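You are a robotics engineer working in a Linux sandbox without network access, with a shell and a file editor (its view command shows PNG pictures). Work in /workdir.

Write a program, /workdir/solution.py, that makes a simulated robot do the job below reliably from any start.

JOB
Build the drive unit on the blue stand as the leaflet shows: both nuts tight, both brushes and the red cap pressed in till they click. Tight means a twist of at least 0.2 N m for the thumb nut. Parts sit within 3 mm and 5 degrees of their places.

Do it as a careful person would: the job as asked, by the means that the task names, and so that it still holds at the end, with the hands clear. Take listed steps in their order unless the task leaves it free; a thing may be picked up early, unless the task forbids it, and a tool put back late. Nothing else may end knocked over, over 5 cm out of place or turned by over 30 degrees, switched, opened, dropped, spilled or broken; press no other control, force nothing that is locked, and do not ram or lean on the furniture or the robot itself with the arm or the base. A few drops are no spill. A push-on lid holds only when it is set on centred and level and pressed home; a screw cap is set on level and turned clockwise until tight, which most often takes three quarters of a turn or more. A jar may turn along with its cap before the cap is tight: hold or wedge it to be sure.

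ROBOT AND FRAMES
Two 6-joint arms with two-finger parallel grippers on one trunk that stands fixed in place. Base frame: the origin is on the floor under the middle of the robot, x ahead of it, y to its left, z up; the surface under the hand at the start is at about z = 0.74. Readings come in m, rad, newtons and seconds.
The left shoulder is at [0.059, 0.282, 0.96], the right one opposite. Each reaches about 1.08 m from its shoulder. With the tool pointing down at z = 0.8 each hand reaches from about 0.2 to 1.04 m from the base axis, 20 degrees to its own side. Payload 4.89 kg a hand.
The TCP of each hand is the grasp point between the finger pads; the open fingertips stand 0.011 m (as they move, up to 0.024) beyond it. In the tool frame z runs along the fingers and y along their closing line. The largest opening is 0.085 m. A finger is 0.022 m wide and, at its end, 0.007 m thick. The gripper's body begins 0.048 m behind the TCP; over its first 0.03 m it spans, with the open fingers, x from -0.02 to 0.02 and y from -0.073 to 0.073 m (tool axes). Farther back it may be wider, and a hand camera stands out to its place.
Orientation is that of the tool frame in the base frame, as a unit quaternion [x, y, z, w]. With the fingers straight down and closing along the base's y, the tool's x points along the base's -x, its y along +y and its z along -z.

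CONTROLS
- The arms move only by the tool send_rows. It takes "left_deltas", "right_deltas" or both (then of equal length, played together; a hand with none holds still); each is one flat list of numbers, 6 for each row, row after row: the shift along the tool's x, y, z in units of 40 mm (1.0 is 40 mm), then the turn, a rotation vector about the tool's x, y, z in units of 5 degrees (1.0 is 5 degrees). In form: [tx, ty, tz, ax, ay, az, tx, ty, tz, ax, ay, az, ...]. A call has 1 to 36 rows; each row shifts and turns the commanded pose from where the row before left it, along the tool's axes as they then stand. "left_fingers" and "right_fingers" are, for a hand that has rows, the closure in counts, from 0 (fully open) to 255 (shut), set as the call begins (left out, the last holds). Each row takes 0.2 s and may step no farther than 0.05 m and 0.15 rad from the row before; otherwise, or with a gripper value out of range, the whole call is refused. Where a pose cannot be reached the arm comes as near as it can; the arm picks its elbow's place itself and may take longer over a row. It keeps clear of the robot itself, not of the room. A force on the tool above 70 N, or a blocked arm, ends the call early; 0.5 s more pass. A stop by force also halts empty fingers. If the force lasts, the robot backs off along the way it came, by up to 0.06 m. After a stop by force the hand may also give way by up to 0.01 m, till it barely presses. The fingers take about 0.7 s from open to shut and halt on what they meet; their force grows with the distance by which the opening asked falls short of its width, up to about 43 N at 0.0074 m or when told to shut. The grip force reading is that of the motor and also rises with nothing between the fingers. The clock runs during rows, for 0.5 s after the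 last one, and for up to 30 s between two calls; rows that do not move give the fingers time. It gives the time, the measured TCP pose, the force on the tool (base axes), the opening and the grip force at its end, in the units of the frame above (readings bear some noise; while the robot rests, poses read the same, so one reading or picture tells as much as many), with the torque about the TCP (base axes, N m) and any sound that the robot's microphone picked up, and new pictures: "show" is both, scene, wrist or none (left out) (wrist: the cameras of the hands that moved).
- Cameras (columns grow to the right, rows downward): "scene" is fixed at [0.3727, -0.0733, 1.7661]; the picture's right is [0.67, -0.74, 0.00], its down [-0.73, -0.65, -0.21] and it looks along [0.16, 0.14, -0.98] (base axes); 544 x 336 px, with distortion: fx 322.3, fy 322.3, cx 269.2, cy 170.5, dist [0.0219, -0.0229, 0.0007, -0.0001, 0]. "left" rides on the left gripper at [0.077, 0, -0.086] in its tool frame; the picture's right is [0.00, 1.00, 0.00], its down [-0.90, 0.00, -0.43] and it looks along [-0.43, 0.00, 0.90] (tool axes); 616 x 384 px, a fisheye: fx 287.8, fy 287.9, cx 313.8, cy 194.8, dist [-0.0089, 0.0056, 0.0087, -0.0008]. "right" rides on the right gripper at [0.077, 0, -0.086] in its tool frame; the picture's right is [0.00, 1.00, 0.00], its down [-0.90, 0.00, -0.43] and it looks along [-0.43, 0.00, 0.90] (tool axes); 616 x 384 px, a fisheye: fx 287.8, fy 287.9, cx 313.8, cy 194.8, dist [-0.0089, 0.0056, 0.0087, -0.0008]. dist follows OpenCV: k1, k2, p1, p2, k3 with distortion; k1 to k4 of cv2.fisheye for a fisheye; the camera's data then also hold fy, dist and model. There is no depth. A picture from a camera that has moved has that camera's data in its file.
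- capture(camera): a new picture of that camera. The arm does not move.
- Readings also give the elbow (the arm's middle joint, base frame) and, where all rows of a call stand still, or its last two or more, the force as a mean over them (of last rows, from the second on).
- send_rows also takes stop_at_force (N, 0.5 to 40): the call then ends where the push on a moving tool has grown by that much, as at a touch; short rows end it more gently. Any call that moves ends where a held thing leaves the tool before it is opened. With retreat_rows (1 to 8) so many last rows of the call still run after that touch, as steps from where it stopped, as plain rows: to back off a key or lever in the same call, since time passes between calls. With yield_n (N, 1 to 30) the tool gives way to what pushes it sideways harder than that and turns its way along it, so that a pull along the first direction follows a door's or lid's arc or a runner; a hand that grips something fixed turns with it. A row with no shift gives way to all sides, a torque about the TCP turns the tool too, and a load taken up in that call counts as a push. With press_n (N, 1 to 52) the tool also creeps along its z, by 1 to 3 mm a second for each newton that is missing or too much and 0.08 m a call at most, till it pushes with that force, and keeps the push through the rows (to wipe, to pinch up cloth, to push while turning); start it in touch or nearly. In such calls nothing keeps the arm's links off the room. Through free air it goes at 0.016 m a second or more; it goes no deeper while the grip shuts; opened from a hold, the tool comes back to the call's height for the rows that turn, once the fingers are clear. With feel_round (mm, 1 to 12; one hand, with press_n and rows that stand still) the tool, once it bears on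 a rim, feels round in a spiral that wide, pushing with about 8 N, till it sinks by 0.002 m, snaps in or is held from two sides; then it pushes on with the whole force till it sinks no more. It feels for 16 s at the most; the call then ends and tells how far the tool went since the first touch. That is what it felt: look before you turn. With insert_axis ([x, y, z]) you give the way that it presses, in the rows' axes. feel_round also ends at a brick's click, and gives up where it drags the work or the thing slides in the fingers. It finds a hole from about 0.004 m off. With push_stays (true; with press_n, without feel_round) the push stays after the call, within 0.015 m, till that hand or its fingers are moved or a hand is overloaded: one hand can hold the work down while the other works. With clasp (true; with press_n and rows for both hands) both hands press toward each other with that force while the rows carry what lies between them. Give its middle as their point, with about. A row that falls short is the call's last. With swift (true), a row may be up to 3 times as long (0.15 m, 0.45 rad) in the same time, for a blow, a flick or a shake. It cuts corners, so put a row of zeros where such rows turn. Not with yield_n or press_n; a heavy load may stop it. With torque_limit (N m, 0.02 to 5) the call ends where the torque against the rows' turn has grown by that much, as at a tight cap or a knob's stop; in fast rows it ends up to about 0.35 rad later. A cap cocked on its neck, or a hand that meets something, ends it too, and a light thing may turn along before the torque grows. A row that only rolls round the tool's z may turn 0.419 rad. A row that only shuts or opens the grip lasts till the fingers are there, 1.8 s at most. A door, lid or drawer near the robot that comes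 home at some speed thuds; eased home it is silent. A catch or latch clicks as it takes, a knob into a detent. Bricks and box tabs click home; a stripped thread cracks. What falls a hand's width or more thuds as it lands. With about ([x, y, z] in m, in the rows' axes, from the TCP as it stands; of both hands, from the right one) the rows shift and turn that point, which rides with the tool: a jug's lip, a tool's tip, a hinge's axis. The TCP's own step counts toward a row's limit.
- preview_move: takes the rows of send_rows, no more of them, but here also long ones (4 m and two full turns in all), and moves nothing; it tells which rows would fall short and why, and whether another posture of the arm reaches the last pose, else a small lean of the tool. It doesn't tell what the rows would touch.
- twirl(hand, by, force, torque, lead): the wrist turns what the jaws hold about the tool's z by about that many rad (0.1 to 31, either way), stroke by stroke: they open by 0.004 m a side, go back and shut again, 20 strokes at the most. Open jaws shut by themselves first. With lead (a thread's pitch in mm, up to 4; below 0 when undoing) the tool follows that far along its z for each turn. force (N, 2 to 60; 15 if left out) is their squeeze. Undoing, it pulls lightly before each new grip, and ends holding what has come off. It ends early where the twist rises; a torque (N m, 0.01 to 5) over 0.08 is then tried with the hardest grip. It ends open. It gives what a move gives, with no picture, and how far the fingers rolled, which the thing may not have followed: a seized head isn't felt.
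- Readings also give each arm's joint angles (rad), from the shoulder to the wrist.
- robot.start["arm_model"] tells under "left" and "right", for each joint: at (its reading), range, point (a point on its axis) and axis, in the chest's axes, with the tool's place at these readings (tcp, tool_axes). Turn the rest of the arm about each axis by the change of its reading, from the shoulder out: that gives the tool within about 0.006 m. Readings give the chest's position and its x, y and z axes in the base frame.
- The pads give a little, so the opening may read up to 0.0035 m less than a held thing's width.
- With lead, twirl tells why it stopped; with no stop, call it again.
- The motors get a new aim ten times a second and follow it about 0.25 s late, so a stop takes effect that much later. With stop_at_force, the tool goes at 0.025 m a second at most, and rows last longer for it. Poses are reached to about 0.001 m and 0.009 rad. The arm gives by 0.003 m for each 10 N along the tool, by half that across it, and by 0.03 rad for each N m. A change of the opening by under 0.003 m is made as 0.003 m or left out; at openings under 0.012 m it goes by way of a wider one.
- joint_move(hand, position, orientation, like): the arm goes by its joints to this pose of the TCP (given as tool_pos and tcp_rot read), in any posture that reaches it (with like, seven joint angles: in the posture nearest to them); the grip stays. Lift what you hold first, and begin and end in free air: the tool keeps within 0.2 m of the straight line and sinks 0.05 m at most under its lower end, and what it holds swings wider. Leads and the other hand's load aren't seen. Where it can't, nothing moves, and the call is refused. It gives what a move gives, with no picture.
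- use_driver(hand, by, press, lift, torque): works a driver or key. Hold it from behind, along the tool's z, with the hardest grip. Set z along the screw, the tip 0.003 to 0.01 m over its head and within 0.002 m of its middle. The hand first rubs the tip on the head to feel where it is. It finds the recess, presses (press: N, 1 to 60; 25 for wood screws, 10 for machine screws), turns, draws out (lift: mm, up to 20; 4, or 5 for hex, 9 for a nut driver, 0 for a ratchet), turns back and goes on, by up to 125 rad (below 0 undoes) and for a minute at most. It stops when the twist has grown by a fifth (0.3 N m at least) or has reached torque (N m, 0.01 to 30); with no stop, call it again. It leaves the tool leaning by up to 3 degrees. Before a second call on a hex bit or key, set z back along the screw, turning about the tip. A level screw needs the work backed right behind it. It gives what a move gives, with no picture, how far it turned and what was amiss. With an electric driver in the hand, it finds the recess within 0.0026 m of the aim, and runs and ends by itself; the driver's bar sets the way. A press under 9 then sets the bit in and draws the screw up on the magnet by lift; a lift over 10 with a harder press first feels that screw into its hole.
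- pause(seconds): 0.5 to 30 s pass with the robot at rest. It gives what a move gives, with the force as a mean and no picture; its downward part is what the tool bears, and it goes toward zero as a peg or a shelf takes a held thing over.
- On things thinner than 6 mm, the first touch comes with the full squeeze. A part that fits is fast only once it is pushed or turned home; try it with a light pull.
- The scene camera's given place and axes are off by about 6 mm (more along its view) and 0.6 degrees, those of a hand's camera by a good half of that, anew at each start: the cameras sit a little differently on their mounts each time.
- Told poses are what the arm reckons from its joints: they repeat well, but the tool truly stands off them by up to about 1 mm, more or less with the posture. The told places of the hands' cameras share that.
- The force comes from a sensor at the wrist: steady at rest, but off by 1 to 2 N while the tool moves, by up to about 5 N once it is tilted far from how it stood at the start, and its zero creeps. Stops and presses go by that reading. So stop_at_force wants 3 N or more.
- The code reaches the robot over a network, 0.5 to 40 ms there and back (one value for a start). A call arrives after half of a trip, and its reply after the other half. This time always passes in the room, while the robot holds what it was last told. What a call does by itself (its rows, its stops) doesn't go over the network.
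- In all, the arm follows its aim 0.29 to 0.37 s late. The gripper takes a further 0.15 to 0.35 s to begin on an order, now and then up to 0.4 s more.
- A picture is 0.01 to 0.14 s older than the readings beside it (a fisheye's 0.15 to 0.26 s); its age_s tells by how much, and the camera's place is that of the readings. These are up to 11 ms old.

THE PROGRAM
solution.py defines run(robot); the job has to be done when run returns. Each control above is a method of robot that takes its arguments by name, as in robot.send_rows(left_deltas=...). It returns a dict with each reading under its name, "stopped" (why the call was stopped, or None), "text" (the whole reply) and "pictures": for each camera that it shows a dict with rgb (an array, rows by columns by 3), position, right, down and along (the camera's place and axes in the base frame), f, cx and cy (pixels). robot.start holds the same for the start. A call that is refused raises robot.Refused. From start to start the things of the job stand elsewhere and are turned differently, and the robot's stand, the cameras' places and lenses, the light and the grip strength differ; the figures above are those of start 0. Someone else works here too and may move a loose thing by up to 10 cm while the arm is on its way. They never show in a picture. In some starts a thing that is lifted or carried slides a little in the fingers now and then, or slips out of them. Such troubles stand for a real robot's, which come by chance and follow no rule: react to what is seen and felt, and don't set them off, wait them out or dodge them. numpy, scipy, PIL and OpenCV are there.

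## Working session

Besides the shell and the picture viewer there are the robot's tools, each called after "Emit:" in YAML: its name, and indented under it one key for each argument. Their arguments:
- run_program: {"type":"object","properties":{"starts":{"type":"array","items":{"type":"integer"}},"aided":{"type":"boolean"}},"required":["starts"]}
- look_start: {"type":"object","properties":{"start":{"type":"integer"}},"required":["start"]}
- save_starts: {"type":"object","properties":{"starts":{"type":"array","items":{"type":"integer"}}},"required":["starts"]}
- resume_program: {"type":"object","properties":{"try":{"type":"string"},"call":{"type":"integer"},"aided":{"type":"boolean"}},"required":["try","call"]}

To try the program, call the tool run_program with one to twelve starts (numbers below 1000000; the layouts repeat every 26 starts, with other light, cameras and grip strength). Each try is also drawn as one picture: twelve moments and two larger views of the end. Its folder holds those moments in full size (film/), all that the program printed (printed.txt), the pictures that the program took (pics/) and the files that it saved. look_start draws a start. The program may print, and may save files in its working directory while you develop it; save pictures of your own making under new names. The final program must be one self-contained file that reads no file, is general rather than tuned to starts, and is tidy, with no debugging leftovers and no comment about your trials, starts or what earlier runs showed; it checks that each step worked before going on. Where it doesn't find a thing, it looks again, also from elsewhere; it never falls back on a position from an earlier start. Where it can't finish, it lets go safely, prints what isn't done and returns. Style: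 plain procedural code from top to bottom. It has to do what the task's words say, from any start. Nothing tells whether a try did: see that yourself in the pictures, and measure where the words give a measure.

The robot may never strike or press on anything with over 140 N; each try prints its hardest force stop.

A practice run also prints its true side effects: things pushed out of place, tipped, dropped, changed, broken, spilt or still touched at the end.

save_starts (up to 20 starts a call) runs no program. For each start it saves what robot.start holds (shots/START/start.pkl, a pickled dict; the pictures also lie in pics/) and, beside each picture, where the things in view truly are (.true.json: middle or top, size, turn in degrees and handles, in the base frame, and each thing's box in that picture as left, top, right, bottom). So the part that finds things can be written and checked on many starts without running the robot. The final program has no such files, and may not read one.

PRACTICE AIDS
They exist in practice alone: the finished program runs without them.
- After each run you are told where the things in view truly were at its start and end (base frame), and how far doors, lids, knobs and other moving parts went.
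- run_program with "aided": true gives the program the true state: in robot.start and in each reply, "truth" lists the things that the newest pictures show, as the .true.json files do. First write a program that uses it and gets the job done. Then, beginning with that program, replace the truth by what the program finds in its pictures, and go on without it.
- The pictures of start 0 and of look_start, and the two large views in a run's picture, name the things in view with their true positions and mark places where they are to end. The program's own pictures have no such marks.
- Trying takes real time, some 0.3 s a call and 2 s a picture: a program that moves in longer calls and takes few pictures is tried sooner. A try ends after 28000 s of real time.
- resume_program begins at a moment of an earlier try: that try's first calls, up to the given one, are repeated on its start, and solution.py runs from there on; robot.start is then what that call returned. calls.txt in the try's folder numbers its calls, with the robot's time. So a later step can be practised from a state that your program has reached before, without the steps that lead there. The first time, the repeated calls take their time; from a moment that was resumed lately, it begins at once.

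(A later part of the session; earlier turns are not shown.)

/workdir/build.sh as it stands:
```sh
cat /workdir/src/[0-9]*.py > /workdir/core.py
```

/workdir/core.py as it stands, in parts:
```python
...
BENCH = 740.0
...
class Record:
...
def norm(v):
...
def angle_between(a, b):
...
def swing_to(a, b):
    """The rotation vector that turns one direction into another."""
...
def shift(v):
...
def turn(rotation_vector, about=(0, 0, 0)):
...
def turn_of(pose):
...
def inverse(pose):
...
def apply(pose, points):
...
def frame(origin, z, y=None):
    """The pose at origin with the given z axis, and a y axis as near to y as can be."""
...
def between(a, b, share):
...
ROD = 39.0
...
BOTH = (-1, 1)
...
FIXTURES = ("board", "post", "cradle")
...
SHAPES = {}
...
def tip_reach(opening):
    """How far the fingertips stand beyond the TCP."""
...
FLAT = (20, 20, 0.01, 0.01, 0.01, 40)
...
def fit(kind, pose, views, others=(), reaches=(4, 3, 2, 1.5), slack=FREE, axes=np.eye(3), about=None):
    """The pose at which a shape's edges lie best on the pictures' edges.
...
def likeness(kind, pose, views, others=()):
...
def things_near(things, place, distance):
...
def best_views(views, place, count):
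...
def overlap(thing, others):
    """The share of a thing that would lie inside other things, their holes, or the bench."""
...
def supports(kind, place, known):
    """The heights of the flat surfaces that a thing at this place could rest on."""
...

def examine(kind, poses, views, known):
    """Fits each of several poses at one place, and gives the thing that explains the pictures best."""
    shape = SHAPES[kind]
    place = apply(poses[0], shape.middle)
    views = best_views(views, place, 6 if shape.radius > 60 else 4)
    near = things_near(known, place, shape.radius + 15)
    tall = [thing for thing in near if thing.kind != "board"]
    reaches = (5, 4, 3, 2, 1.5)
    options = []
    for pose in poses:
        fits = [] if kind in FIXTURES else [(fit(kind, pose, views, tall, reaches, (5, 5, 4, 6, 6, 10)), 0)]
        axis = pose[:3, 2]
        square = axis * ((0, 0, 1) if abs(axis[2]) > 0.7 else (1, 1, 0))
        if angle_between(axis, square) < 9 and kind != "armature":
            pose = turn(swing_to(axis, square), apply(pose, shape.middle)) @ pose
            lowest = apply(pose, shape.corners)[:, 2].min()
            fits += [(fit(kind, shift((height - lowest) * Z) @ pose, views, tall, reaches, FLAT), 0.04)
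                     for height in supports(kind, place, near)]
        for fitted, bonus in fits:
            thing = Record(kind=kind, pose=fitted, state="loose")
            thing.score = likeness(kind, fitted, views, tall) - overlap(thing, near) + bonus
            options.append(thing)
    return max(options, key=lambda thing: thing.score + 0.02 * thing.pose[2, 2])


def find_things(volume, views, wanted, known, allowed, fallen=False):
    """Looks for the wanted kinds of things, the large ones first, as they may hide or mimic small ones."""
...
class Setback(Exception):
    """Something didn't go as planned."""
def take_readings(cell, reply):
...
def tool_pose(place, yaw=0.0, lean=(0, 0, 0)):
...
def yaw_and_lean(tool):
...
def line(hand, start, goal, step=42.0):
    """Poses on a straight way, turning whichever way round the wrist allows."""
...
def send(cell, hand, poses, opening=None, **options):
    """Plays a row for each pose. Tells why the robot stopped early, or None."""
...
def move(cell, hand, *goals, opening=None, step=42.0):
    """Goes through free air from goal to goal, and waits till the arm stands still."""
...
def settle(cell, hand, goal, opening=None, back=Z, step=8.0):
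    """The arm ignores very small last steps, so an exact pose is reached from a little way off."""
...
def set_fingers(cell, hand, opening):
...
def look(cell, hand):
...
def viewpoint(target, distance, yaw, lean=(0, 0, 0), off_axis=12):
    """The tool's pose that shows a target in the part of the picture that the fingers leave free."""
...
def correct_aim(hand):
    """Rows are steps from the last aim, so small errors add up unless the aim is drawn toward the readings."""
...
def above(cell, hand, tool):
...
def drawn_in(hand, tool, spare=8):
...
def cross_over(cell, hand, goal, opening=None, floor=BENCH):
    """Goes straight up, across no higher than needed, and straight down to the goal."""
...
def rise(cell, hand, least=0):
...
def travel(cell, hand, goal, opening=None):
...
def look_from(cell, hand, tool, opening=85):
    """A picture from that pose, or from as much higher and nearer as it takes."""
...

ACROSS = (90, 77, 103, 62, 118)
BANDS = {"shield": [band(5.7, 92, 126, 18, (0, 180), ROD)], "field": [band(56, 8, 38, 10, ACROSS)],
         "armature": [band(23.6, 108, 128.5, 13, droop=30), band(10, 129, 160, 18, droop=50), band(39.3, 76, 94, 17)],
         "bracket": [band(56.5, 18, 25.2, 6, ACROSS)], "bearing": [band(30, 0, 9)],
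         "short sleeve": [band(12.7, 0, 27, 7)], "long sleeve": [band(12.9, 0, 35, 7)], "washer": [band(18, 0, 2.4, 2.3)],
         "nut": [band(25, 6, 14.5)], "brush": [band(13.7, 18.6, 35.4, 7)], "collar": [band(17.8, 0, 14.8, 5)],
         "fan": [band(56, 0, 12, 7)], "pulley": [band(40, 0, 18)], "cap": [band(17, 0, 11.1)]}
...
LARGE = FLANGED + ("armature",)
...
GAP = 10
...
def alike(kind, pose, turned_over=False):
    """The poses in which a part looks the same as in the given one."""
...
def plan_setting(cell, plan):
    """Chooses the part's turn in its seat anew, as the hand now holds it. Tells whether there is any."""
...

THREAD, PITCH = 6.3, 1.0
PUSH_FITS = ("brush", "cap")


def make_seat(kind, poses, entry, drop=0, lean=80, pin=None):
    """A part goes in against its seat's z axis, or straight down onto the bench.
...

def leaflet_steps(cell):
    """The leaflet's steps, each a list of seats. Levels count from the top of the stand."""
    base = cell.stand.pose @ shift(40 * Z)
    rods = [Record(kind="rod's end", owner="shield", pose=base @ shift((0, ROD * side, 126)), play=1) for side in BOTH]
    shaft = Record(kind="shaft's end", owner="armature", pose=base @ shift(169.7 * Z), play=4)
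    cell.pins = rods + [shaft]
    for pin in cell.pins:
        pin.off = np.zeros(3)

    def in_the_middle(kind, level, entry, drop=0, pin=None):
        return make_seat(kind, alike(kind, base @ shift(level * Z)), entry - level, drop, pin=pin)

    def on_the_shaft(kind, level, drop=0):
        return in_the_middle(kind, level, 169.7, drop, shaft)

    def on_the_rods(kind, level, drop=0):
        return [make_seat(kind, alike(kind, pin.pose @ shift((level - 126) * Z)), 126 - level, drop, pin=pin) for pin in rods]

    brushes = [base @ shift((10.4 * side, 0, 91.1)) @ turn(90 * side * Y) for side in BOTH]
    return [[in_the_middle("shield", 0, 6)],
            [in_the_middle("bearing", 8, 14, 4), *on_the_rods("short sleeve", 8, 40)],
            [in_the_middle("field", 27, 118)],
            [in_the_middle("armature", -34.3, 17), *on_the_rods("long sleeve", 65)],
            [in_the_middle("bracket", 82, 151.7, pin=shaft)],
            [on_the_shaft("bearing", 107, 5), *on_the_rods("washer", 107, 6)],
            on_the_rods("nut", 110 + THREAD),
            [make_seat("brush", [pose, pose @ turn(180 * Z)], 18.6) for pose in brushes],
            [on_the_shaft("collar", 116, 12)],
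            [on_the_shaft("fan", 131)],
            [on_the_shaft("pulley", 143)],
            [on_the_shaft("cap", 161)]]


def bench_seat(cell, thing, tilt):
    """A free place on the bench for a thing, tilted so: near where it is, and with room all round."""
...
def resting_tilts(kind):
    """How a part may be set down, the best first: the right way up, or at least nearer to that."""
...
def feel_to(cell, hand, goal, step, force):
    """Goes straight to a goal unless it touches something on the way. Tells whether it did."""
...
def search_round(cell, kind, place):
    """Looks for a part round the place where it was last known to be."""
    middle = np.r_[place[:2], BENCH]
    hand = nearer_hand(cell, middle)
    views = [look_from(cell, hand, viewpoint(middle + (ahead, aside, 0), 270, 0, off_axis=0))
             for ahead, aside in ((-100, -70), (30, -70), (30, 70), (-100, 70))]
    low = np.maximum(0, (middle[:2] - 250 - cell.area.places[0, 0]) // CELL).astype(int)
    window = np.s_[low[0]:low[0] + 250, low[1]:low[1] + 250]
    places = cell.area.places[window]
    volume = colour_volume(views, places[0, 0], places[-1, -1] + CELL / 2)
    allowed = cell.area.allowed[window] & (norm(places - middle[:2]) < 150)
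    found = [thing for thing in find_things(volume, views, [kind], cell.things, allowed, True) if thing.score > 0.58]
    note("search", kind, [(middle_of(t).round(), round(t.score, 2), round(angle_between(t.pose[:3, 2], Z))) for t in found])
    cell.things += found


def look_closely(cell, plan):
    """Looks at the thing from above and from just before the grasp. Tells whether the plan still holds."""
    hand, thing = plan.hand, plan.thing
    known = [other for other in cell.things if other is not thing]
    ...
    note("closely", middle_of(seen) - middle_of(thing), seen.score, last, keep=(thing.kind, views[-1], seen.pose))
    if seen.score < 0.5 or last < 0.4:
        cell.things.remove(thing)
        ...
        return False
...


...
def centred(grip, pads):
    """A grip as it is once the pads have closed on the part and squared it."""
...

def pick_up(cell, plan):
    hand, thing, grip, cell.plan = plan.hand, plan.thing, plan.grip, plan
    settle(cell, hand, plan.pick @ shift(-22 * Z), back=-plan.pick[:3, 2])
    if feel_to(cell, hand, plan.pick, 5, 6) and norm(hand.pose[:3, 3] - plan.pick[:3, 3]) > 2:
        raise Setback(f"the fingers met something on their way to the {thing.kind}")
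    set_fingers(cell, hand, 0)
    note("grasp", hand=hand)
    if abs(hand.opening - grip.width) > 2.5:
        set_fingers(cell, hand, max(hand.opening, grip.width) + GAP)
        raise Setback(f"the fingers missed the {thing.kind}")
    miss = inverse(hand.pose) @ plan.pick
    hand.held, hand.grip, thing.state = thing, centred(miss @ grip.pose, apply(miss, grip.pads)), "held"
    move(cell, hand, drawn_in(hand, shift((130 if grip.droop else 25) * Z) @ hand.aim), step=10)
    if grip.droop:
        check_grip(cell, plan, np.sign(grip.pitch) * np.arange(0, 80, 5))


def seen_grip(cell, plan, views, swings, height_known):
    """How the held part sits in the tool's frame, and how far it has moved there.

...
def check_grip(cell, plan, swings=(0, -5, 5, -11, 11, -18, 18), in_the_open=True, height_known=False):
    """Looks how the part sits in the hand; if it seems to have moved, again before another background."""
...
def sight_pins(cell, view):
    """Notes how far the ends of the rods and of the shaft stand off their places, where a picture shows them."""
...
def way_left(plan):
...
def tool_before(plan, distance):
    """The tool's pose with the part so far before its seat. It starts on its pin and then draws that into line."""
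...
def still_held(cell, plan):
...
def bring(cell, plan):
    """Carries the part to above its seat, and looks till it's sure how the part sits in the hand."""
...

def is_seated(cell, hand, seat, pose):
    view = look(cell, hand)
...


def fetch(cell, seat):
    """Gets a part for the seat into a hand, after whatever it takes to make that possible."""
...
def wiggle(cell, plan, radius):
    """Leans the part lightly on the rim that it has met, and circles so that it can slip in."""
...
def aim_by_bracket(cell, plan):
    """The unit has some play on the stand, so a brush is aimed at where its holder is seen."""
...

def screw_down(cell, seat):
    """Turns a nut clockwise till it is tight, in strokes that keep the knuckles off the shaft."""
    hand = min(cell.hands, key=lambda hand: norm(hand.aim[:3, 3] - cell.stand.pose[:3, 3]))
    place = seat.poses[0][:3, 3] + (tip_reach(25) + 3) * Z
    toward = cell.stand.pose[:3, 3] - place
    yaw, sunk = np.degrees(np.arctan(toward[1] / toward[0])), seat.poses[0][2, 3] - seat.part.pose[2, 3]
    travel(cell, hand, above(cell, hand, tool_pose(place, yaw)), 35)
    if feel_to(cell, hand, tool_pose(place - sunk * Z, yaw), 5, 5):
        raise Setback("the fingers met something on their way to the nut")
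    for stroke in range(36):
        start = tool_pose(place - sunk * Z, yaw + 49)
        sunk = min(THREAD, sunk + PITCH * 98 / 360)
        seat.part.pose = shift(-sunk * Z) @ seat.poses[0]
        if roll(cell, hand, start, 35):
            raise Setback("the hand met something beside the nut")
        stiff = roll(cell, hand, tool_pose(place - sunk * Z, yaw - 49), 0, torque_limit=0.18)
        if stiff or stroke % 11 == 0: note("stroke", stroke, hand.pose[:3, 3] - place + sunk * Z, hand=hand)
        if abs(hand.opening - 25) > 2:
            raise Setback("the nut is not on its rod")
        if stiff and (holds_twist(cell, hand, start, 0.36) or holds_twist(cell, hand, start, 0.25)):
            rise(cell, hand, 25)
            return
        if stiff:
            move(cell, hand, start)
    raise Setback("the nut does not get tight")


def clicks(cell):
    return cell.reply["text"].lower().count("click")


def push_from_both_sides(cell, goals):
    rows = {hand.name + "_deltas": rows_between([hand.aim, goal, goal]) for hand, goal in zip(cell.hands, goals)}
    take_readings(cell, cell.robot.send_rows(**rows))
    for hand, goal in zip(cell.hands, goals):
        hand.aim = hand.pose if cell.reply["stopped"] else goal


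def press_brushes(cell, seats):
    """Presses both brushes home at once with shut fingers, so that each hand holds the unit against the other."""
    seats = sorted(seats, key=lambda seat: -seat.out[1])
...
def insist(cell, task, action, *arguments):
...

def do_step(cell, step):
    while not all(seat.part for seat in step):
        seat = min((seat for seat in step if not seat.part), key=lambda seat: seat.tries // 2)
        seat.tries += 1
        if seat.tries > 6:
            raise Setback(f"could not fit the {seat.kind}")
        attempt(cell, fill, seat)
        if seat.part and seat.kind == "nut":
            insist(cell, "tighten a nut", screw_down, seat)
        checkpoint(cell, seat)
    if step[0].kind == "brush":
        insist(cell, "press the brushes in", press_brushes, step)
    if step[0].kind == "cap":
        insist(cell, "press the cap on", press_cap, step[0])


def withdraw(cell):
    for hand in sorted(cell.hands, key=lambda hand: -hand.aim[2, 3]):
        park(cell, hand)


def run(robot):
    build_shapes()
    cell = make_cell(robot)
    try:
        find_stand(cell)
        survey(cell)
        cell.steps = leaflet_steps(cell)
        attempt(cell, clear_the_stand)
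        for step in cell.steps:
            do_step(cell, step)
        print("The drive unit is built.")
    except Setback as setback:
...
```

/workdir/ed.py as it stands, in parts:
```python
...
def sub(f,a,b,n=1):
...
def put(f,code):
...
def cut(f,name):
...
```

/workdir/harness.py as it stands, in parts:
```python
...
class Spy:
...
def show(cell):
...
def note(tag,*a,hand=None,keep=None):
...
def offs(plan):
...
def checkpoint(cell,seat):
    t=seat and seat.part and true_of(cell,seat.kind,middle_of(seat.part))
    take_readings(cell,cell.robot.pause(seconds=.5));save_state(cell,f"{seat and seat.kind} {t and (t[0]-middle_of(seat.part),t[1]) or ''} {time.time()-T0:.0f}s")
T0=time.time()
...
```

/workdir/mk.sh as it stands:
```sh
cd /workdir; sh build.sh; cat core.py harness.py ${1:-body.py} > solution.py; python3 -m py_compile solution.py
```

```bash
cd /workdir
cat > e.py <<'EOF'
from ed import *
# levels
sub(78,'THREAD, PITCH = 6.3, 1.0\n','THREAD, PITCH = 6.3, 1.0\nROD_TOP, SHAFT_TOP = 125.2, 171.5\n')
put(78,'''
def leaflet_steps(cell):
    """The leaflet's steps, each a list of seats. Levels count from the top of the stand."""
    base = cell.stand.pose @ shift(40 * Z)
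    rods = [Record(kind="rod's end", owner="shield", pose=base @ shift((0, ROD * side, ROD_TOP)), play=1) for side in BOTH]
    shaft = Record(kind="shaft's end", owner="armature", pose=base @ shift(SHAFT_TOP * Z), play=4)
    cell.pins = rods + [shaft]
    for pin in cell.pins:
        pin.off = np.zeros(3)

    def in_the_middle(kind, level, entry, drop=0, pin=None):
        return make_seat(kind, alike(kind, base @ shift(level * Z)), entry - level, drop, pin=pin)

    def on_the_shaft(kind, level, drop=0):
        return in_the_middle(kind, level, SHAFT_TOP, drop, shaft)

    def on_the_rods(kind, level, drop=0):
        return [make_seat(kind, alike(kind, pin.pose @ shift((level - ROD_TOP) * Z)), ROD_TOP - level, drop, pin=pin)
                for pin in rods]

    brushes = [base @ shift((12.4 * side, 0, 91.1)) @ turn(90 * side * Y) for side in BOTH]
    return [[in_the_middle("shield", 0, 6)],
            [in_the_middle("bearing", 8, 14, 5.5), *on_the_rods("short sleeve", 8, 40)],
            [in_the_middle("field", 27, ROD_TOP - 8)],
            [in_the_middle("armature", SHAFT_TOP - 204, 17), *on_the_rods("long sleeve", 65)],
            [in_the_middle("bracket", 82, SHAFT_TOP - 18, pin=shaft)],
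            [on_the_shaft("bearing", 107.3, 5.5), *on_the_rods("washer", 107.3, 6)],
            on_the_rods("nut", 110 + THREAD),
            [make_seat("brush", [pose, pose @ turn(180 * Z)], 16.6) for pose in brushes],
            [on_the_shaft("collar", 116.3, 12)],
            [on_the_shaft("fan", 131.3)],
            [on_the_shaft("pulley", 143.3)],
            [on_the_shaft("cap", 161.5)]]
''')
# grips
sub(75,'band(23.6, 108, 128.5, 13, droop=30), band(10, 129, 160, 18, droop=50), band(39.3, 76, 94, 17)]','band(23.6, 108, 128.5, 13, droop=30), band(39.3, 76, 94, 17)]')
sub(75,'"washer": [band(18, 0, 2.4, 2.3)],','\n         "washer": [band(18, 0, 2.4, 2.3), band(18, 0, 2.4 + SKIM, 0.9, grazing=True)],')
sub(75,'7)], \n','7)],\n')
put(75,'''
def band(width, low, high, least=3.0, spins=(0,), aside=0.0, droop=0, grazing=False):
    """A stretch along a part where the pads may hold it: its width, its ends, how much of it they must cover.

    A heavy part that is held far from its middle may droop in the grip by the given angle.
    For a grazing grip the fingertips go on down till they touch what the part lies on.
    """
    return Record(width=width, low=low, high=high, least=least, spins=spins, aside=aside, droop=droop, grazing=grazing)


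@functools.cache
def grips(kind):
    """Poses of a part in the tool's frame in which the pads can hold it, the best first."""
    options = []
    for zone, pitch, depth in itertools.product(BANDS[kind], range(-165, 181, 15), (-3, -1, 1, 3, 5.5, 8, 11, 14, 17)):
        tip, length = tip_reach(zone.width), zone.high - zone.low
        cosine, sine = np.cos(np.radians(pitch)), abs(np.sin(np.radians(pitch)))
        levels = np.linspace(zone.low - 1, zone.high + 2, int(np.clip(length + 2, 4, 10 if length < 20 else 7)))
        levels = [SKIM + depth * cosine + 11 * sine] if zone.grazing else levels + 1.4 * (depth - 3) * cosine
        for spin, level in itertools.product(zone.spins, levels if pitch % 180 or depth == 3 else ()):
            pads = (tip - depth) * Z
            pose = shift(pads) @ turn((180 - pitch) * Y) @ turn(spin * Z) @ shift((0, -zone.aside, -level))
            points = apply(pose, np.linspace((0, zone.aside, zone.low), (0, zone.aside, zone.high), 40))
            held = (np.abs(points[:, 0]) < 10) & (points[:, 2] < tip - 0.7) & (points[:, 2] > tip - 34)
            if length * held.mean() >= zone.least:
                cost = (min(1, 20 / length) / held.mean() + abs(spin - zone.spins[0]) % 180 / 30 + zone.droop / 15
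                        + (pitch != 0) / 2 + 2 * zone.grazing)
                options.append(Record(pose=pose, pitch=pitch, width=zone.width, droop=zone.droop, grazing=zone.grazing,
                                      pads=points[held].mean(0) if zone.grazing else pads, cost=cost))
    return sorted(options, key=lambda grip: grip.cost + abs(grip.pitch) / 30)
''')
sub(75,'ACROSS = (90, 77, 103, 62, 118)\n','SKIM = 1.4\nACROSS = (90, 77, 103, 62, 118)\n')
# examine: prefer the support
put(45,'''
def examine(kind, poses, views, known):
    """Fits each of several poses at one place, and gives the thing that explains the pictures best."""
    shape = SHAPES[kind]
    place = apply(poses[0], shape.middle)
    views = best_views(views, place, 6 if shape.radius > 60 else 4)
    near = things_near(known, place, shape.radius + 15)
    tall = [thing for thing in near if thing.kind != "board"]
    reaches = (5, 4, 3, 2, 1.5)
    options = []
    for pose in poses:
        free = [] if kind in FIXTURES else [fit(kind, pose, views, tall, reaches, (5, 5, 4, 6, 6, 10))]
        axis, flat = pose[:3, 2], []
        square = axis * ((0, 0, 1) if abs(axis[2]) > 0.7 else (1, 1, 0))
        if angle_between(axis, square) < 9 and kind != "armature":
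            pose = turn(swing_to(axis, square), apply(pose, shape.middle)) @ pose
            lowest = apply(pose, shape.corners)[:, 2].min()
            flat = [fit(kind, shift((height - lowest) * Z) @ pose, views, tall, reaches, FLAT)
                    for height in supports(kind, place, near)]
        free = [a for a in free if all(np.abs(apply(a - b, shape.corners)[:, 2]).max() > 2.2 for b in flat)]
        for fitted, bonus in [(fitted, 0) for fitted in free] + [(fitted, 0.04) for fitted in flat]:
            thing = Record(kind=kind, pose=fitted, state="loose")
            thing.score = likeness(kind, fitted, views, tall) - overlap(thing, near) + bonus
            options.append(thing)
    return max(options, key=lambda thing: thing.score + 0.02 * thing.pose[2, 2])
''')
sub(45,'free = [a for a in free if all(np.abs(apply(a - b, shape.corners)[:, 2]).max() > 2.2 for b in flat)]',
 'free = [a for a in free if all(np.abs(apply(a - b, shape.corners)[:, 2]).max() > 2.2\n                                       or norm(apply(a - b, shape.middle)[:2]) > 1.5 for b in flat)]')
sub(80,'last < 0.4','last < 0.3')
put(80,'''
def pick_up(cell, plan):
    hand, thing, grip, cell.plan = plan.hand, plan.thing, plan.grip, plan
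    settle(cell, hand, plan.pick @ shift(-22 * Z), back=-plan.pick[:3, 2])
    if feel_to(cell, hand, plan.pick, 5, 6) and norm(hand.pose[:3, 3] - plan.pick[:3, 3]) > 2:
        raise Setback(f"the fingers met something on their way to the {thing.kind}")
    if grip.grazing:
        feel_to(cell, hand, shift(-3.5 * Z) @ plan.pick, 1, 3.5)
    set_fingers(cell, hand, 0)
    note("grasp", hand=hand)
    if abs(hand.opening - grip.width) > 2.5:
        set_fingers(cell, hand, max(hand.opening, grip.width) + GAP)
        raise Setback(f"the fingers missed the {thing.kind}")
    miss = inverse(hand.pose) @ plan.pick
    hand.held, hand.grip, thing.state = thing, centred(miss @ grip.pose, apply(miss, grip.pads)), "held"
    move(cell, hand, drawn_in(hand, shift((130 if grip.droop else 25) * Z) @ hand.aim), step=10)
    if grip.droop:
        check_grip(cell, plan, np.sign(grip.pitch) * np.arange(0, 80, 5))
''')
EOF
python3 e.py; cat t11.py all11.sh t12.py; ls cells | head -40
```

```text
from dims import *
import sys
build_shapes();base=load_state(None,'s20_78.pkl')
for i in map(int,sys.argv[1:]):
    cell=load_state(None,f'cells/{i}.pkl');out=[];t=time.time();cell.steps=leaflet_steps(cell);cell.set_aside=[]
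    for th in [x for x in cell.things if hemmed_in(cell,x)]:
        p=plan_aside(cell,th);out.append(f'CLEAR {th.kind} {(middle_of(th)-cell.stand.pose[:3,3])[:2].round()} '+(f'p{p.grip.pitch} w{p.grip.width:.0f} c{p.costs[1]:.1f}' if p else 'FAIL'))
        if p: th.pose=p.target
    for step in cell.steps:
      for seat in step:
        for n in range(4):
            parts=[x for x in cell.things if x.kind==seat.kind and x.state=='loose']
            if not parts: out.append(f'NO {seat.kind}');break
            th=min(parts,key=lambda part:(len(lying_on(cell,part)),-part.score))
            try: p=next_move(cell,th,seat)
            except Setback as e: out.append(f'FAIL {seat.kind} {middle_of(th).round()}');th.pose=seat.poses[0];th.state='fixed';break
            if p.seat is not seat or p.costs[1]>2.9 or p.costs[2]>3.9 or abs(p.grip.pitch)>45 and seat.kind not in('brush','armature'):
                out.append(f"{'' if p.seat is seat else 'ASIDE('+seat.kind+') '}{p.thing.kind} {p.hand.name[0]} p{p.grip.pitch} w{p.grip.width:.0f} lean{angle_between(p.pick[:3,2],-Z):.0f} c{p.costs[1]:.1f}/{p.costs[2]:.1f}")
            p.thing.pose=p.target;cell.set_aside.append(p.thing)
            if p.seat is seat: p.thing.state='fixed';break
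    print(i,f'{time.time()-t:.0f}s','; '.join(out),flush=True)
cd /workdir; sh build.sh; (python3 t11.py $(seq 0 2 25) > /tmp/a.txt 2>&1 & sleep 2; python3 t11.py $(seq 1 2 25) > /tmp/b.txt 2>&1; wait); sort -s -n /tmp/a.txt /tmp/b.txt
from dims import *
import sys
build_shapes()
for i in map(int,sys.argv[1:]):
    V,T=survey(i);cell=load_state(None,'s20_78.pkl');cell.stand=Record(kind='stand',pose=T[0][1],state='fixed');cell.things=[cell.stand];core.survey_views=lambda c:V;core.LOG.clear();t=time.time()
    core.survey(cell);out=[];F=cell.things
    for k,p,m in T[1:]:
        c=apply(p,SHAPES[k].middle);f=min([f for f in F if f.kind==k],key=lambda f:norm(middle_of(f)-c),default=None)
        if f is None: out.append(f'MISS {k}');continue
        d=norm(middle_of(f)-c);a=angle_between(p[:3,2],f.pose[:3,2])
        if k not in('nut','armature','fan','bracket'): a=min(a,180-a)
        if d>3.5 or a>12: out.append(f'{k}@{c[:2].round()} d{d:.0f} a{a:.0f} s{f.score:.2f} true{likeness(k,p,best_views(V,c,4)):.2f}')
    print(i,f'{time.time()-t:.0f}s',out,missing(cell,KIT),[f'{f.kind} {f.score:.2f}' for f in F[1:] if f.score<0.6],flush=True)
    cell.robot=None;cell.n=0;_P=globals().get('_P') or __import__('dims')._P;_P(open(f'cells/{i}.pkl','wb')).dump(cell)
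0.pkl
1.pkl
10.pkl
11.pkl
12.pkl
13.pkl
14.pkl
15.pkl
16.pkl
17.pkl
18.pkl
19.pkl
2.pkl
20.pkl
21.pkl
22.pkl
23.pkl
24.pkl
25.pkl
3.pkl
4.pkl
5.pkl
6.pkl
7.pkl
8.pkl
9.pkl
```

```bash
cd /workdir && cat > e.py <<'EOF'
from ed import *
put(85,'''
def advance(cell, plan, entry, end, force=4.5):
    """Pushes the part toward its seat, slowly where it is likely to touch. Tells whether it did."""
    distances = [way_left(plan)]
    while distances[-1] > end:
        slow = entry - 4 < distances[-1] < entry + 6 or distances[-1] < end + 10
        distances.append(max(end, distances[-1] - (2 if slow else 5)))
    poses = [tool_before(plan, distance) for distance in distances[1:] + [end]]
    touched = send(cell, plan.hand, poses, stop_at_force=force)
    still_held(cell, plan)
    return touched


def insert(cell, plan):
    """Leads the part as far into its seat as the fingers can go. Tells whether it was felt to arrive."""
    hand, seat = plan.hand, plan.seat
    start, home = seat.entry + 3, 4 if seat.kind in PUSH_FITS else max(2.5, plan.drop + 0.8)
    end = 2 if seat.kind == "brush" else plan.drop - 1.5 if plan.drop else -5
    if seat.kind == "brush":
        aim_by_bracket(cell, plan)
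    near = tool_before(plan, start + 6)
    if norm(turn_of(near @ inverse(hand.aim))) > 8 or norm(near[:3, 3] - hand.aim[:3, 3]) > 30:
        travel(cell, hand, above(cell, hand, near))
        if feel_to(cell, hand, near, 5, 4):
            raise Setback(f"the {seat.kind} met something on its way")
        if seat.kind in LARGE:
            check_grip(cell, plan, in_the_open=False)
    for attempt in range(4):
        settle(cell, hand, tool_before(plan, start), back=seat.out)
        note("before", offs(plan))
        touched = advance(cell, plan, start - 3, end)
        note("advanced", offs(plan), plan.drop, hand=hand)
        if touched and way_left(plan) > home and seat.kind == "brush":
            wiggle(cell, plan, 1.5 + 0.5 * attempt)
            touched = advance(cell, plan, 0, end)
            note("wiggled", offs(plan), hand=hand)
        elif touched and way_left(plan) > home and attempt % 2:
            send(cell, hand, 3 * [hand.aim], press_n=8, feel_round=3, insert_axis=list(-seat.out @ hand.aim[:3, :3]))
            note("felt", offs(plan), hand=hand)
            still_held(cell, plan)
        if not touched or way_left(plan) <= home:
            return touched and abs(way_left(plan)) < 2.5
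        on_the_rim = seat.pin and seat.kind not in LARGE and abs(way_left(plan) - seat.entry) < 6
        if on_the_rim:
            hand.grip = shift((seat.entry - 0.3 - way_left(plan)) * seat.out @ hand.pose[:3, :3]) @ hand.grip
        if seat.kind == "brush":
            back_out(cell, plan)
            check_grip(cell, plan)
            travel(cell, hand, tool_before(plan, start + 4))
            continue
        if check_grip(cell, plan, in_the_open=False, height_known=on_the_rim) > 6:
            break
        start = way_left(plan) + 2.5
    raise Setback(f"the {seat.kind} would not go in")


def let_go(cell, plan, pose):
    set_fingers(cell, plan.hand, plan.grip.width + GAP)
    plan.hand.held, plan.thing.pose, plan.thing.state = None, pose, "loose"
    rise(cell, plan.hand, 25)


def set_down(cell, plan):
    """Lowers the held part onto its place on the bench."""
    hand = plan.hand
    if plan_setting(cell, plan):
        travel(cell, hand, above(cell, hand, tool_before(plan, 10)))
        check_grip(cell, plan, in_the_open=False)
    if not plan_setting(cell, plan):
        raise Setback(f"the {plan.thing.kind} can't be set down as it is held")
    travel(cell, hand, tool_before(plan, 10))
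    advance(cell, plan, 0, -4, 7 if plan.thing.kind in LARGE else 4.5)
    note("down", offs(plan), hand=plan.hand)
    cell.set_aside.append(plan.thing)
    let_go(cell, plan, plan.target)


def put_back(cell, plan):
    """Lowers the held part to where it was taken from."""
    travel(cell, plan.hand, above(cell, plan.hand, plan.pick))
    feel_to(cell, plan.hand, plan.pick, 5, 8 if plan.thing.kind in LARGE else 4.5)
    let_go(cell, plan, plan.pick @ plan.grip.pose)


def unit_so_far(cell, *but):
    return [thing for thing in cell.things if thing.state == "fixed" and thing not in but]


def views_of_seat(cell, plan):
    middle = apply(plan.target, SHAPES[plan.seat.kind].middle)
    return [look_from(cell, plan.hand, viewpoint(middle, 190, 0, (28 * side, 0, 0))) for side in BOTH]


def seen_in_seat(cell, plan, views, height=0, slack=(0.6, 0.6, 0.4, 0.01, 0.01, 1)):
    """How well the pictures bear out the part at about that height over its seat, and the height that they show."""
    kind, others = plan.seat.kind, unit_so_far(cell, plan.thing)
    pose = fit(kind, shift(height * plan.seat.out) @ plan.target, views, others, slack=slack)
    return likeness(kind, pose, views, others), (pose - plan.target)[:3, 3] @ plan.seat.out


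def stuck_height(cell, plan, views):
    """How far short of its seat the pictures clearly show a part that was left to slide, or 0."""
    fits = [seen_in_seat(cell, plan, views, height, (0.6, 0.6, 2, 4, 4, 1)) for height in np.arange(4, plan.drop + 6, 3)]
    score, height = max([found for found in fits if found[1] > 3], default=(0, 0))
    note("stuck?", score, height, *seen_in_seat(cell, plan, views), keep=(plan.seat.kind, views[0], plan.target))
    return height if score > max(0.45, seen_in_seat(cell, plan, views)[0] + 0.12) else 0


def count_as_fitted(plan):
    plan.seat.part, plan.thing.pose, plan.thing.state = plan.thing, plan.target, "fixed"


def take_again(cell, plan, height):
    """Grips a part that is stuck short of its seat. Tells whether the fingers found it there."""
    hand = plan.hand
    hand.grip = plan.grip.pose
    travel(cell, hand, above(cell, hand, tool_before(plan, height)), plan.grip.width + GAP)
    feel_to(cell, hand, tool_before(plan, max(height, plan.drop)), 5, 5)
    set_fingers(cell, hand, plan.grip.width - 5)
    if hand.opening < plan.grip.width - 2.5:
        let_go(cell, plan, plan.target)
        return False
    set_fingers(cell, hand, 0)
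    hand.held, hand.grip, plan.thing.state = plan.thing, inverse(hand.pose) @ shift(height * Z) @ plan.target, "held"
    return True


def fill(cell, seat):
    """Fetches a part, fits it, and makes sure by touch or by sight that it sits in its seat."""
    plan = fetch(cell, seat)
    bring(cell, plan)
    for _ in range(3):
        arrived = insert(cell, plan) or seat.kind in PUSH_FITS
        let_go(cell, plan, plan.target)
        count_as_fitted(plan)
        view = look(cell, plan.hand)
        sight_pins(cell, view)
        height = not arrived and stuck_height(cell, plan, [view]) and stuck_height(cell, plan, views_of_seat(cell, plan))
        seat.part = None
        if not (height and take_again(cell, plan, height)):
            count_as_fitted(plan)
            return
    raise Setback(f"the {seat.kind} sticks short of its seat")


def over_its_seat(plan, within):
    aside = np.cross((plan.hand.pose @ plan.hand.grip)[:3, 3] - plan.target[:3, 3], plan.seat.out)
    return plan.seat.entry > 0 and norm(aside) < within


def account_for(cell, plan):
    """Finds out where a part has gone that left the fingers: into its seat, or onto the bench."""
    hand, thing = plan.hand, plan.thing
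    place = apply(hand.pose @ hand.grip, SHAPES[thing.kind].middle)
    over, guided = over_its_seat(plan, 12), over_its_seat(plan, 4) and way_left(plan) < plan.seat.entry - 5
    let_go(cell, plan, plan.target if over else plan.pick @ plan.grip.pose)
    score = seen_in_seat(cell, plan, views_of_seat(cell, plan))[0] if over else 0
    note("account", place, over, guided, score)
    cell.things.remove(thing)
    if score > 0.62 or not search_round(cell, thing.kind, place) and (guided or score > 0.36):
        cell.things.append(thing)
        count_as_fitted(plan)


def empty_hand(cell, plan):
    back_out(cell, plan)
    for tilt in resting_tilts(plan.thing.kind) if plan.seat.entry else ():
        plan.seat = bench_seat(cell, plan.thing, tilt)
        if plan_setting(cell, plan):
            set_down(cell, plan)
            return
    put_back(cell, plan)


def recover(cell):
    """Gets both hands empty and clear again after a setback."""
    plan = cell.plan
    take_readings(cell, cell.robot.pause(seconds=1))
    if plan and plan.hand.held:
        (empty_hand if abs(plan.hand.opening - plan.grip.width) < 4 else account_for)(cell, plan)
    for hand in cell.hands:
        rise(cell, hand)


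def back_out(cell, plan):
    hand, seat = plan.hand, plan.seat
    if over_its_seat(plan, 8) and way_left(plan) < seat.entry + 5:
        move(cell, hand, shift((seat.entry + 5 - way_left(plan)) * seat.out) @ hand.aim, step=5)
    rise(cell, hand)
''')
cut(85,'is_seated')
sub(80,'    cell.things += found\n','    cell.things += found\n    return found\n')
sub(87,'return cell.reply["text"].lower().count("click")','sounds = "".join(line for line in cell.reply["text"].splitlines() if line.startswith("heard"))\n    return sounds.count("snap") + sounds.count("click")')
put(87,'''
def screw_down(cell, seat):
    """Turns a nut clockwise till it is tight, in strokes that keep the knuckles off the shaft."""
    hand = min(cell.hands, key=lambda hand: norm(hand.aim[:3, 3] - cell.stand.pose[:3, 3]))
    place = seat.poses[0][:3, 3] + (tip_reach(25) + 3) * Z
    toward = cell.stand.pose[:3, 3] - place
    yaw, sunk = np.degrees(np.arctan(toward[1] / toward[0])), seat.poses[0][2, 3] - seat.part.pose[2, 3]
    travel(cell, hand, above(cell, hand, tool_pose(place, yaw)), 35)
    if feel_to(cell, hand, tool_pose(place - sunk * Z, yaw), 5, 5):
        raise Setback("the fingers met something on their way to the nut")
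    stiff_strokes = 0
    for stroke in range(36):
        stopped = roll(cell, hand, tool_pose(place - sunk * Z, yaw + 47.5), 35)
        if stopped or stiff_strokes == 3:
            break
        sunk = min(THREAD, sunk + PITCH * 95 / 360)
        seat.part.pose = shift(-sunk * Z) @ seat.poses[0]
        stopped = roll(cell, hand, tool_pose(place - sunk * Z, yaw - 47.5), 0, torque_limit=0.26 if stroke < 28 else 0.21)
        stiff_strokes = stiff_strokes + 1 if "torque" in (stopped or "") else 0
        if stopped or stroke % 11 == 0: note("stroke", stroke, yaw_and_lean(hand.pose)[0] - yaw, hand=hand)
        if abs(hand.opening - 25) > 2:
            set_fingers(cell, hand, 35)
            break
    if stiff_strokes == 3: torque_log(cell, hand, place - sunk * Z, yaw)
    rise(cell, hand, 25)
    if stiff_strokes < 3:
        raise Setback("the nut did not get tight")


def roll(cell, hand, goal, opening, **options):
    """Sets the fingers, then turns the tool about its own axis."""
    count = int(norm(turn_of(inverse(hand.aim) @ goal)) / 23.95) + 2
    stopped = send(cell, hand, [between(hand.aim, goal, share) for share in np.linspace(0, 1, count)], opening, **options)
    if opening:
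        correct_aim(hand)
    return stopped


def press_brushes(cell, seats):
    """Presses both brushes home at once with shut fingers, so that each hand holds the unit against the other."""
    seats = sorted(seats, key=lambda seat: -seat.out[1])
    homes = [frame(apply(seat.poses[0], SHAPES["brush"].high * Z), -Z - seat.out, np.cross(Z, seat.out))
             @ shift((-11, 0, -tip_reach(0))) for seat in seats]
    for hand in sorted(cell.hands, key=lambda hand: abs(hand.aim[1, 3] - cell.stand.pose[1, 3])):
        number = cell.hands.index(hand)
        cross_over(cell, hand, shift(25 * seats[number].out) @ homes[number], 0, BENCH + 180)
        settle(cell, hand, shift(7 * seats[number].out) @ homes[number], back=seats[number].out)
    rest, pushes, heard = [hand.force for hand in cell.hands], [0, 0], 0
    for distance in np.arange(5.8, -14, -1.2):
        push_from_both_sides(cell, [shift(distance * seat.out - 0.07 * push * Z) @ home
                                    for seat, home, push in zip(seats, homes, pushes)])
        pushes = [(hand.force - force) @ seat.out for hand, force, seat in zip(cell.hands, rest, seats)]
        proud = sum((hand.pose - home)[:3, 3] @ seat.out for hand, home, seat in zip(cell.hands, homes, seats))
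        heard += clicks(cell)
        note("press", distance, np.array(pushes), proud, np.array([(h.pose - o)[2, 3] for h, o in zip(cell.hands, homes)]), hand=cell.hands[0])
        if max(pushes) > (17 if heard > 1 else 32) or abs(pushes[0] - pushes[1]) > 14 or cell.reply["stopped"]:
            break
    for distance in (2, 25):
        push_from_both_sides(cell, [shift(distance * seat.out) @ home for seat, home in zip(seats, homes)])
    if heard < 2 and not (min(pushes) > 26 and proud < 0.3):
        raise Setback("the brushes did not click home")
''')
put(90,'''
def do_step(cell, step):
    waiting = list(step)
    while waiting:
        seat = min(waiting, key=lambda seat: (not seat.part, seat.tries // 2))
        if seat.part:
            waiting.remove(seat)
            if seat.kind == "nut":
                insist(cell, "tighten a nut", screw_down, seat)
        elif seat.tries < 8:
            seat.tries += 1
            attempt(cell, fill, seat)
            checkpoint(cell, seat)
        else:
            raise Setback(f"could not fit the {seat.kind}")
    if step[0].kind == "brush":
        insist(cell, "press the brushes in", press_brushes, step)
    if step[0].kind == "cap":
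        insist(cell, "press the cap on", press_cap, step[0])


def attempt(cell, action, *arguments, retries=4):
    """Tells whether an action went through. After a setback, the hands are got empty and clear."""
    try:
        action(cell, *arguments)
        return True
    except (Setback, cell.robot.Refused) as setback:
        print("Setback:", setback)
    if retries:
        attempt(cell, recover, retries=retries - 1)
    return False
''')
EOF
python3 e.py
cat >> harness.py <<'EOF'
START=int((os.getcwd().split('start')+['0'])[1] or 0) if 'start' in os.getcwd() else -1
def torque_log(cell,hand,place,yaw): pass
EOF
sed -i 's/{time.time()-T0:.0f}s")/{time.time()-T0:.0f}s cpu{time.process_time():.0f} clock{cell.reply["clock"]:.0f}")/' harness.py
sed -i "s/clock{cell.reply\[\"clock\"\]:.0f}/clock{cell.reply['clock']:.0f}/" harness.py
time sh all11.sh
```

```text
0 35s 
1 39s collar l p75 w18 lean18 c2.8/5.1
2 35s armature r p-90 w24 lean30 c9.2/2.7
3 45s 
4 36s short sleeve l p75 w13 lean15 c0.6/4.1
5 27s 
6 40s long sleeve l p75 w13 lean15 c2.1/4.1
7 64s ASIDE(nut) nut l p-135 w25 lean45 c1.6/1.7
8 49s ASIDE(bearing) bearing l p120 w30 lean30 c7.1/1.0
9 28s ASIDE(shield) armature l p-90 w39 lean1 c0.0/0.0; long sleeve l p-75 w13 lean15 c0.5/4.1
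10 35s CLEAR long sleeve [-5. 34.] p30 w13 c1.7; long sleeve l p-75 w13 lean15 c0.5/4.1
11 40s long sleeve l p45 w13 lean45 c3.2/3.1
12 45s CLEAR armature [ 12. -40.] p-90 w39 c5.4; ASIDE(nut) nut l p135 w25 lean45 c1.6/1.7
13 40s CLEAR armature [ 4. 51.] p90 w39 c4.4; cap l p75 w17 lean15 c1.2/4.1
14 24s ASIDE(shield) bracket r p0 w56 lean2 c0.2/0.0; ASIDE(shield) armature r p90 w24 lean1 c0.7/1.1
15 26s 
16 37s ASIDE(shield) armature r p-90 w39 lean30 c3.6/0.1; long sleeve r p75 w13 lean15 c0.6/4.5
17 37s ASIDE(armature) armature r p-90 w39 lean1 c0.2/0.1; long sleeve l p-75 w13 lean15 c0.5/5.0
18 24s short sleeve r p-75 w13 lean15 c1.0/5.6; short sleeve r p75 w13 lean15 c0.5/4.1; FAIL bracket [ 663. -216.  766.]
19 37s CLEAR nut [-35.  34.] p-30 w25 c2.7; armature r p-90 w24 lean6 c6.3/2.6
20 28s 
21 34s long sleeve l p75 w13 lean15 c1.0/4.5
22 42s collar r p60 w18 lean46 c1.7/4.2
23 44s ASIDE(armature) bracket l p0 w56 lean14 c1.4/0.0
24 42s short sleeve l p60 w13 lean30 c1.1/3.6; long sleeve r p75 w13 lean15 c0.6/4.1
25 32s 
real	8m19.363s
user	15m51.535s
sys	0m0.566s
```

```bash
cd /workdir && tail -5 harness.py | head -3 >/dev/null; grep -n "make_cell" harness.py; cat > body.py <<'EOF'
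_mc=make_cell
def make_cell(robot):
    cell=_mc(Spy(robot));CELLS.append(cell);return cell
_sd=screw_down;NUTS=[]
def screw_down(cell,seat):
    if not NUTS: NUTS.append(1);_sd(cell,seat)
def torque_log(cell,hand,place,yaw):
    for lim in (0.3,0.36,0.44,0.55,0.21):
        st=roll(cell,hand,tool_pose(place,yaw-47.5),0,torque_limit=lim)
        note('limit',lim,yaw_and_lean(hand.pose)[0]-yaw,cell.reply[hand.name+'_grasp_force'],hand=hand)
        roll(cell,hand,tool_pose(place,yaw+47.5),35)
_fill=fill
def fill(cell,seat):
    _fill(cell,seat);plan=cell.plan
    if START%2: return
    views=views_of_seat(cell,plan);seats=[s for s in sum(cell.steps,[]) if not s.part][:1]
    note('SEAT',seat.kind,*seen_in_seat(cell,plan,views),'| empty',*[f'{s.kind} {seen_in_seat(cell,Record(seat=s,thing=None,target=s.poses[0]),views)[0]:.2f}' for s in seats],keep=(seat.kind,views[0],plan.target))
EOF
sh mk.sh
```

```text
(no output)
```

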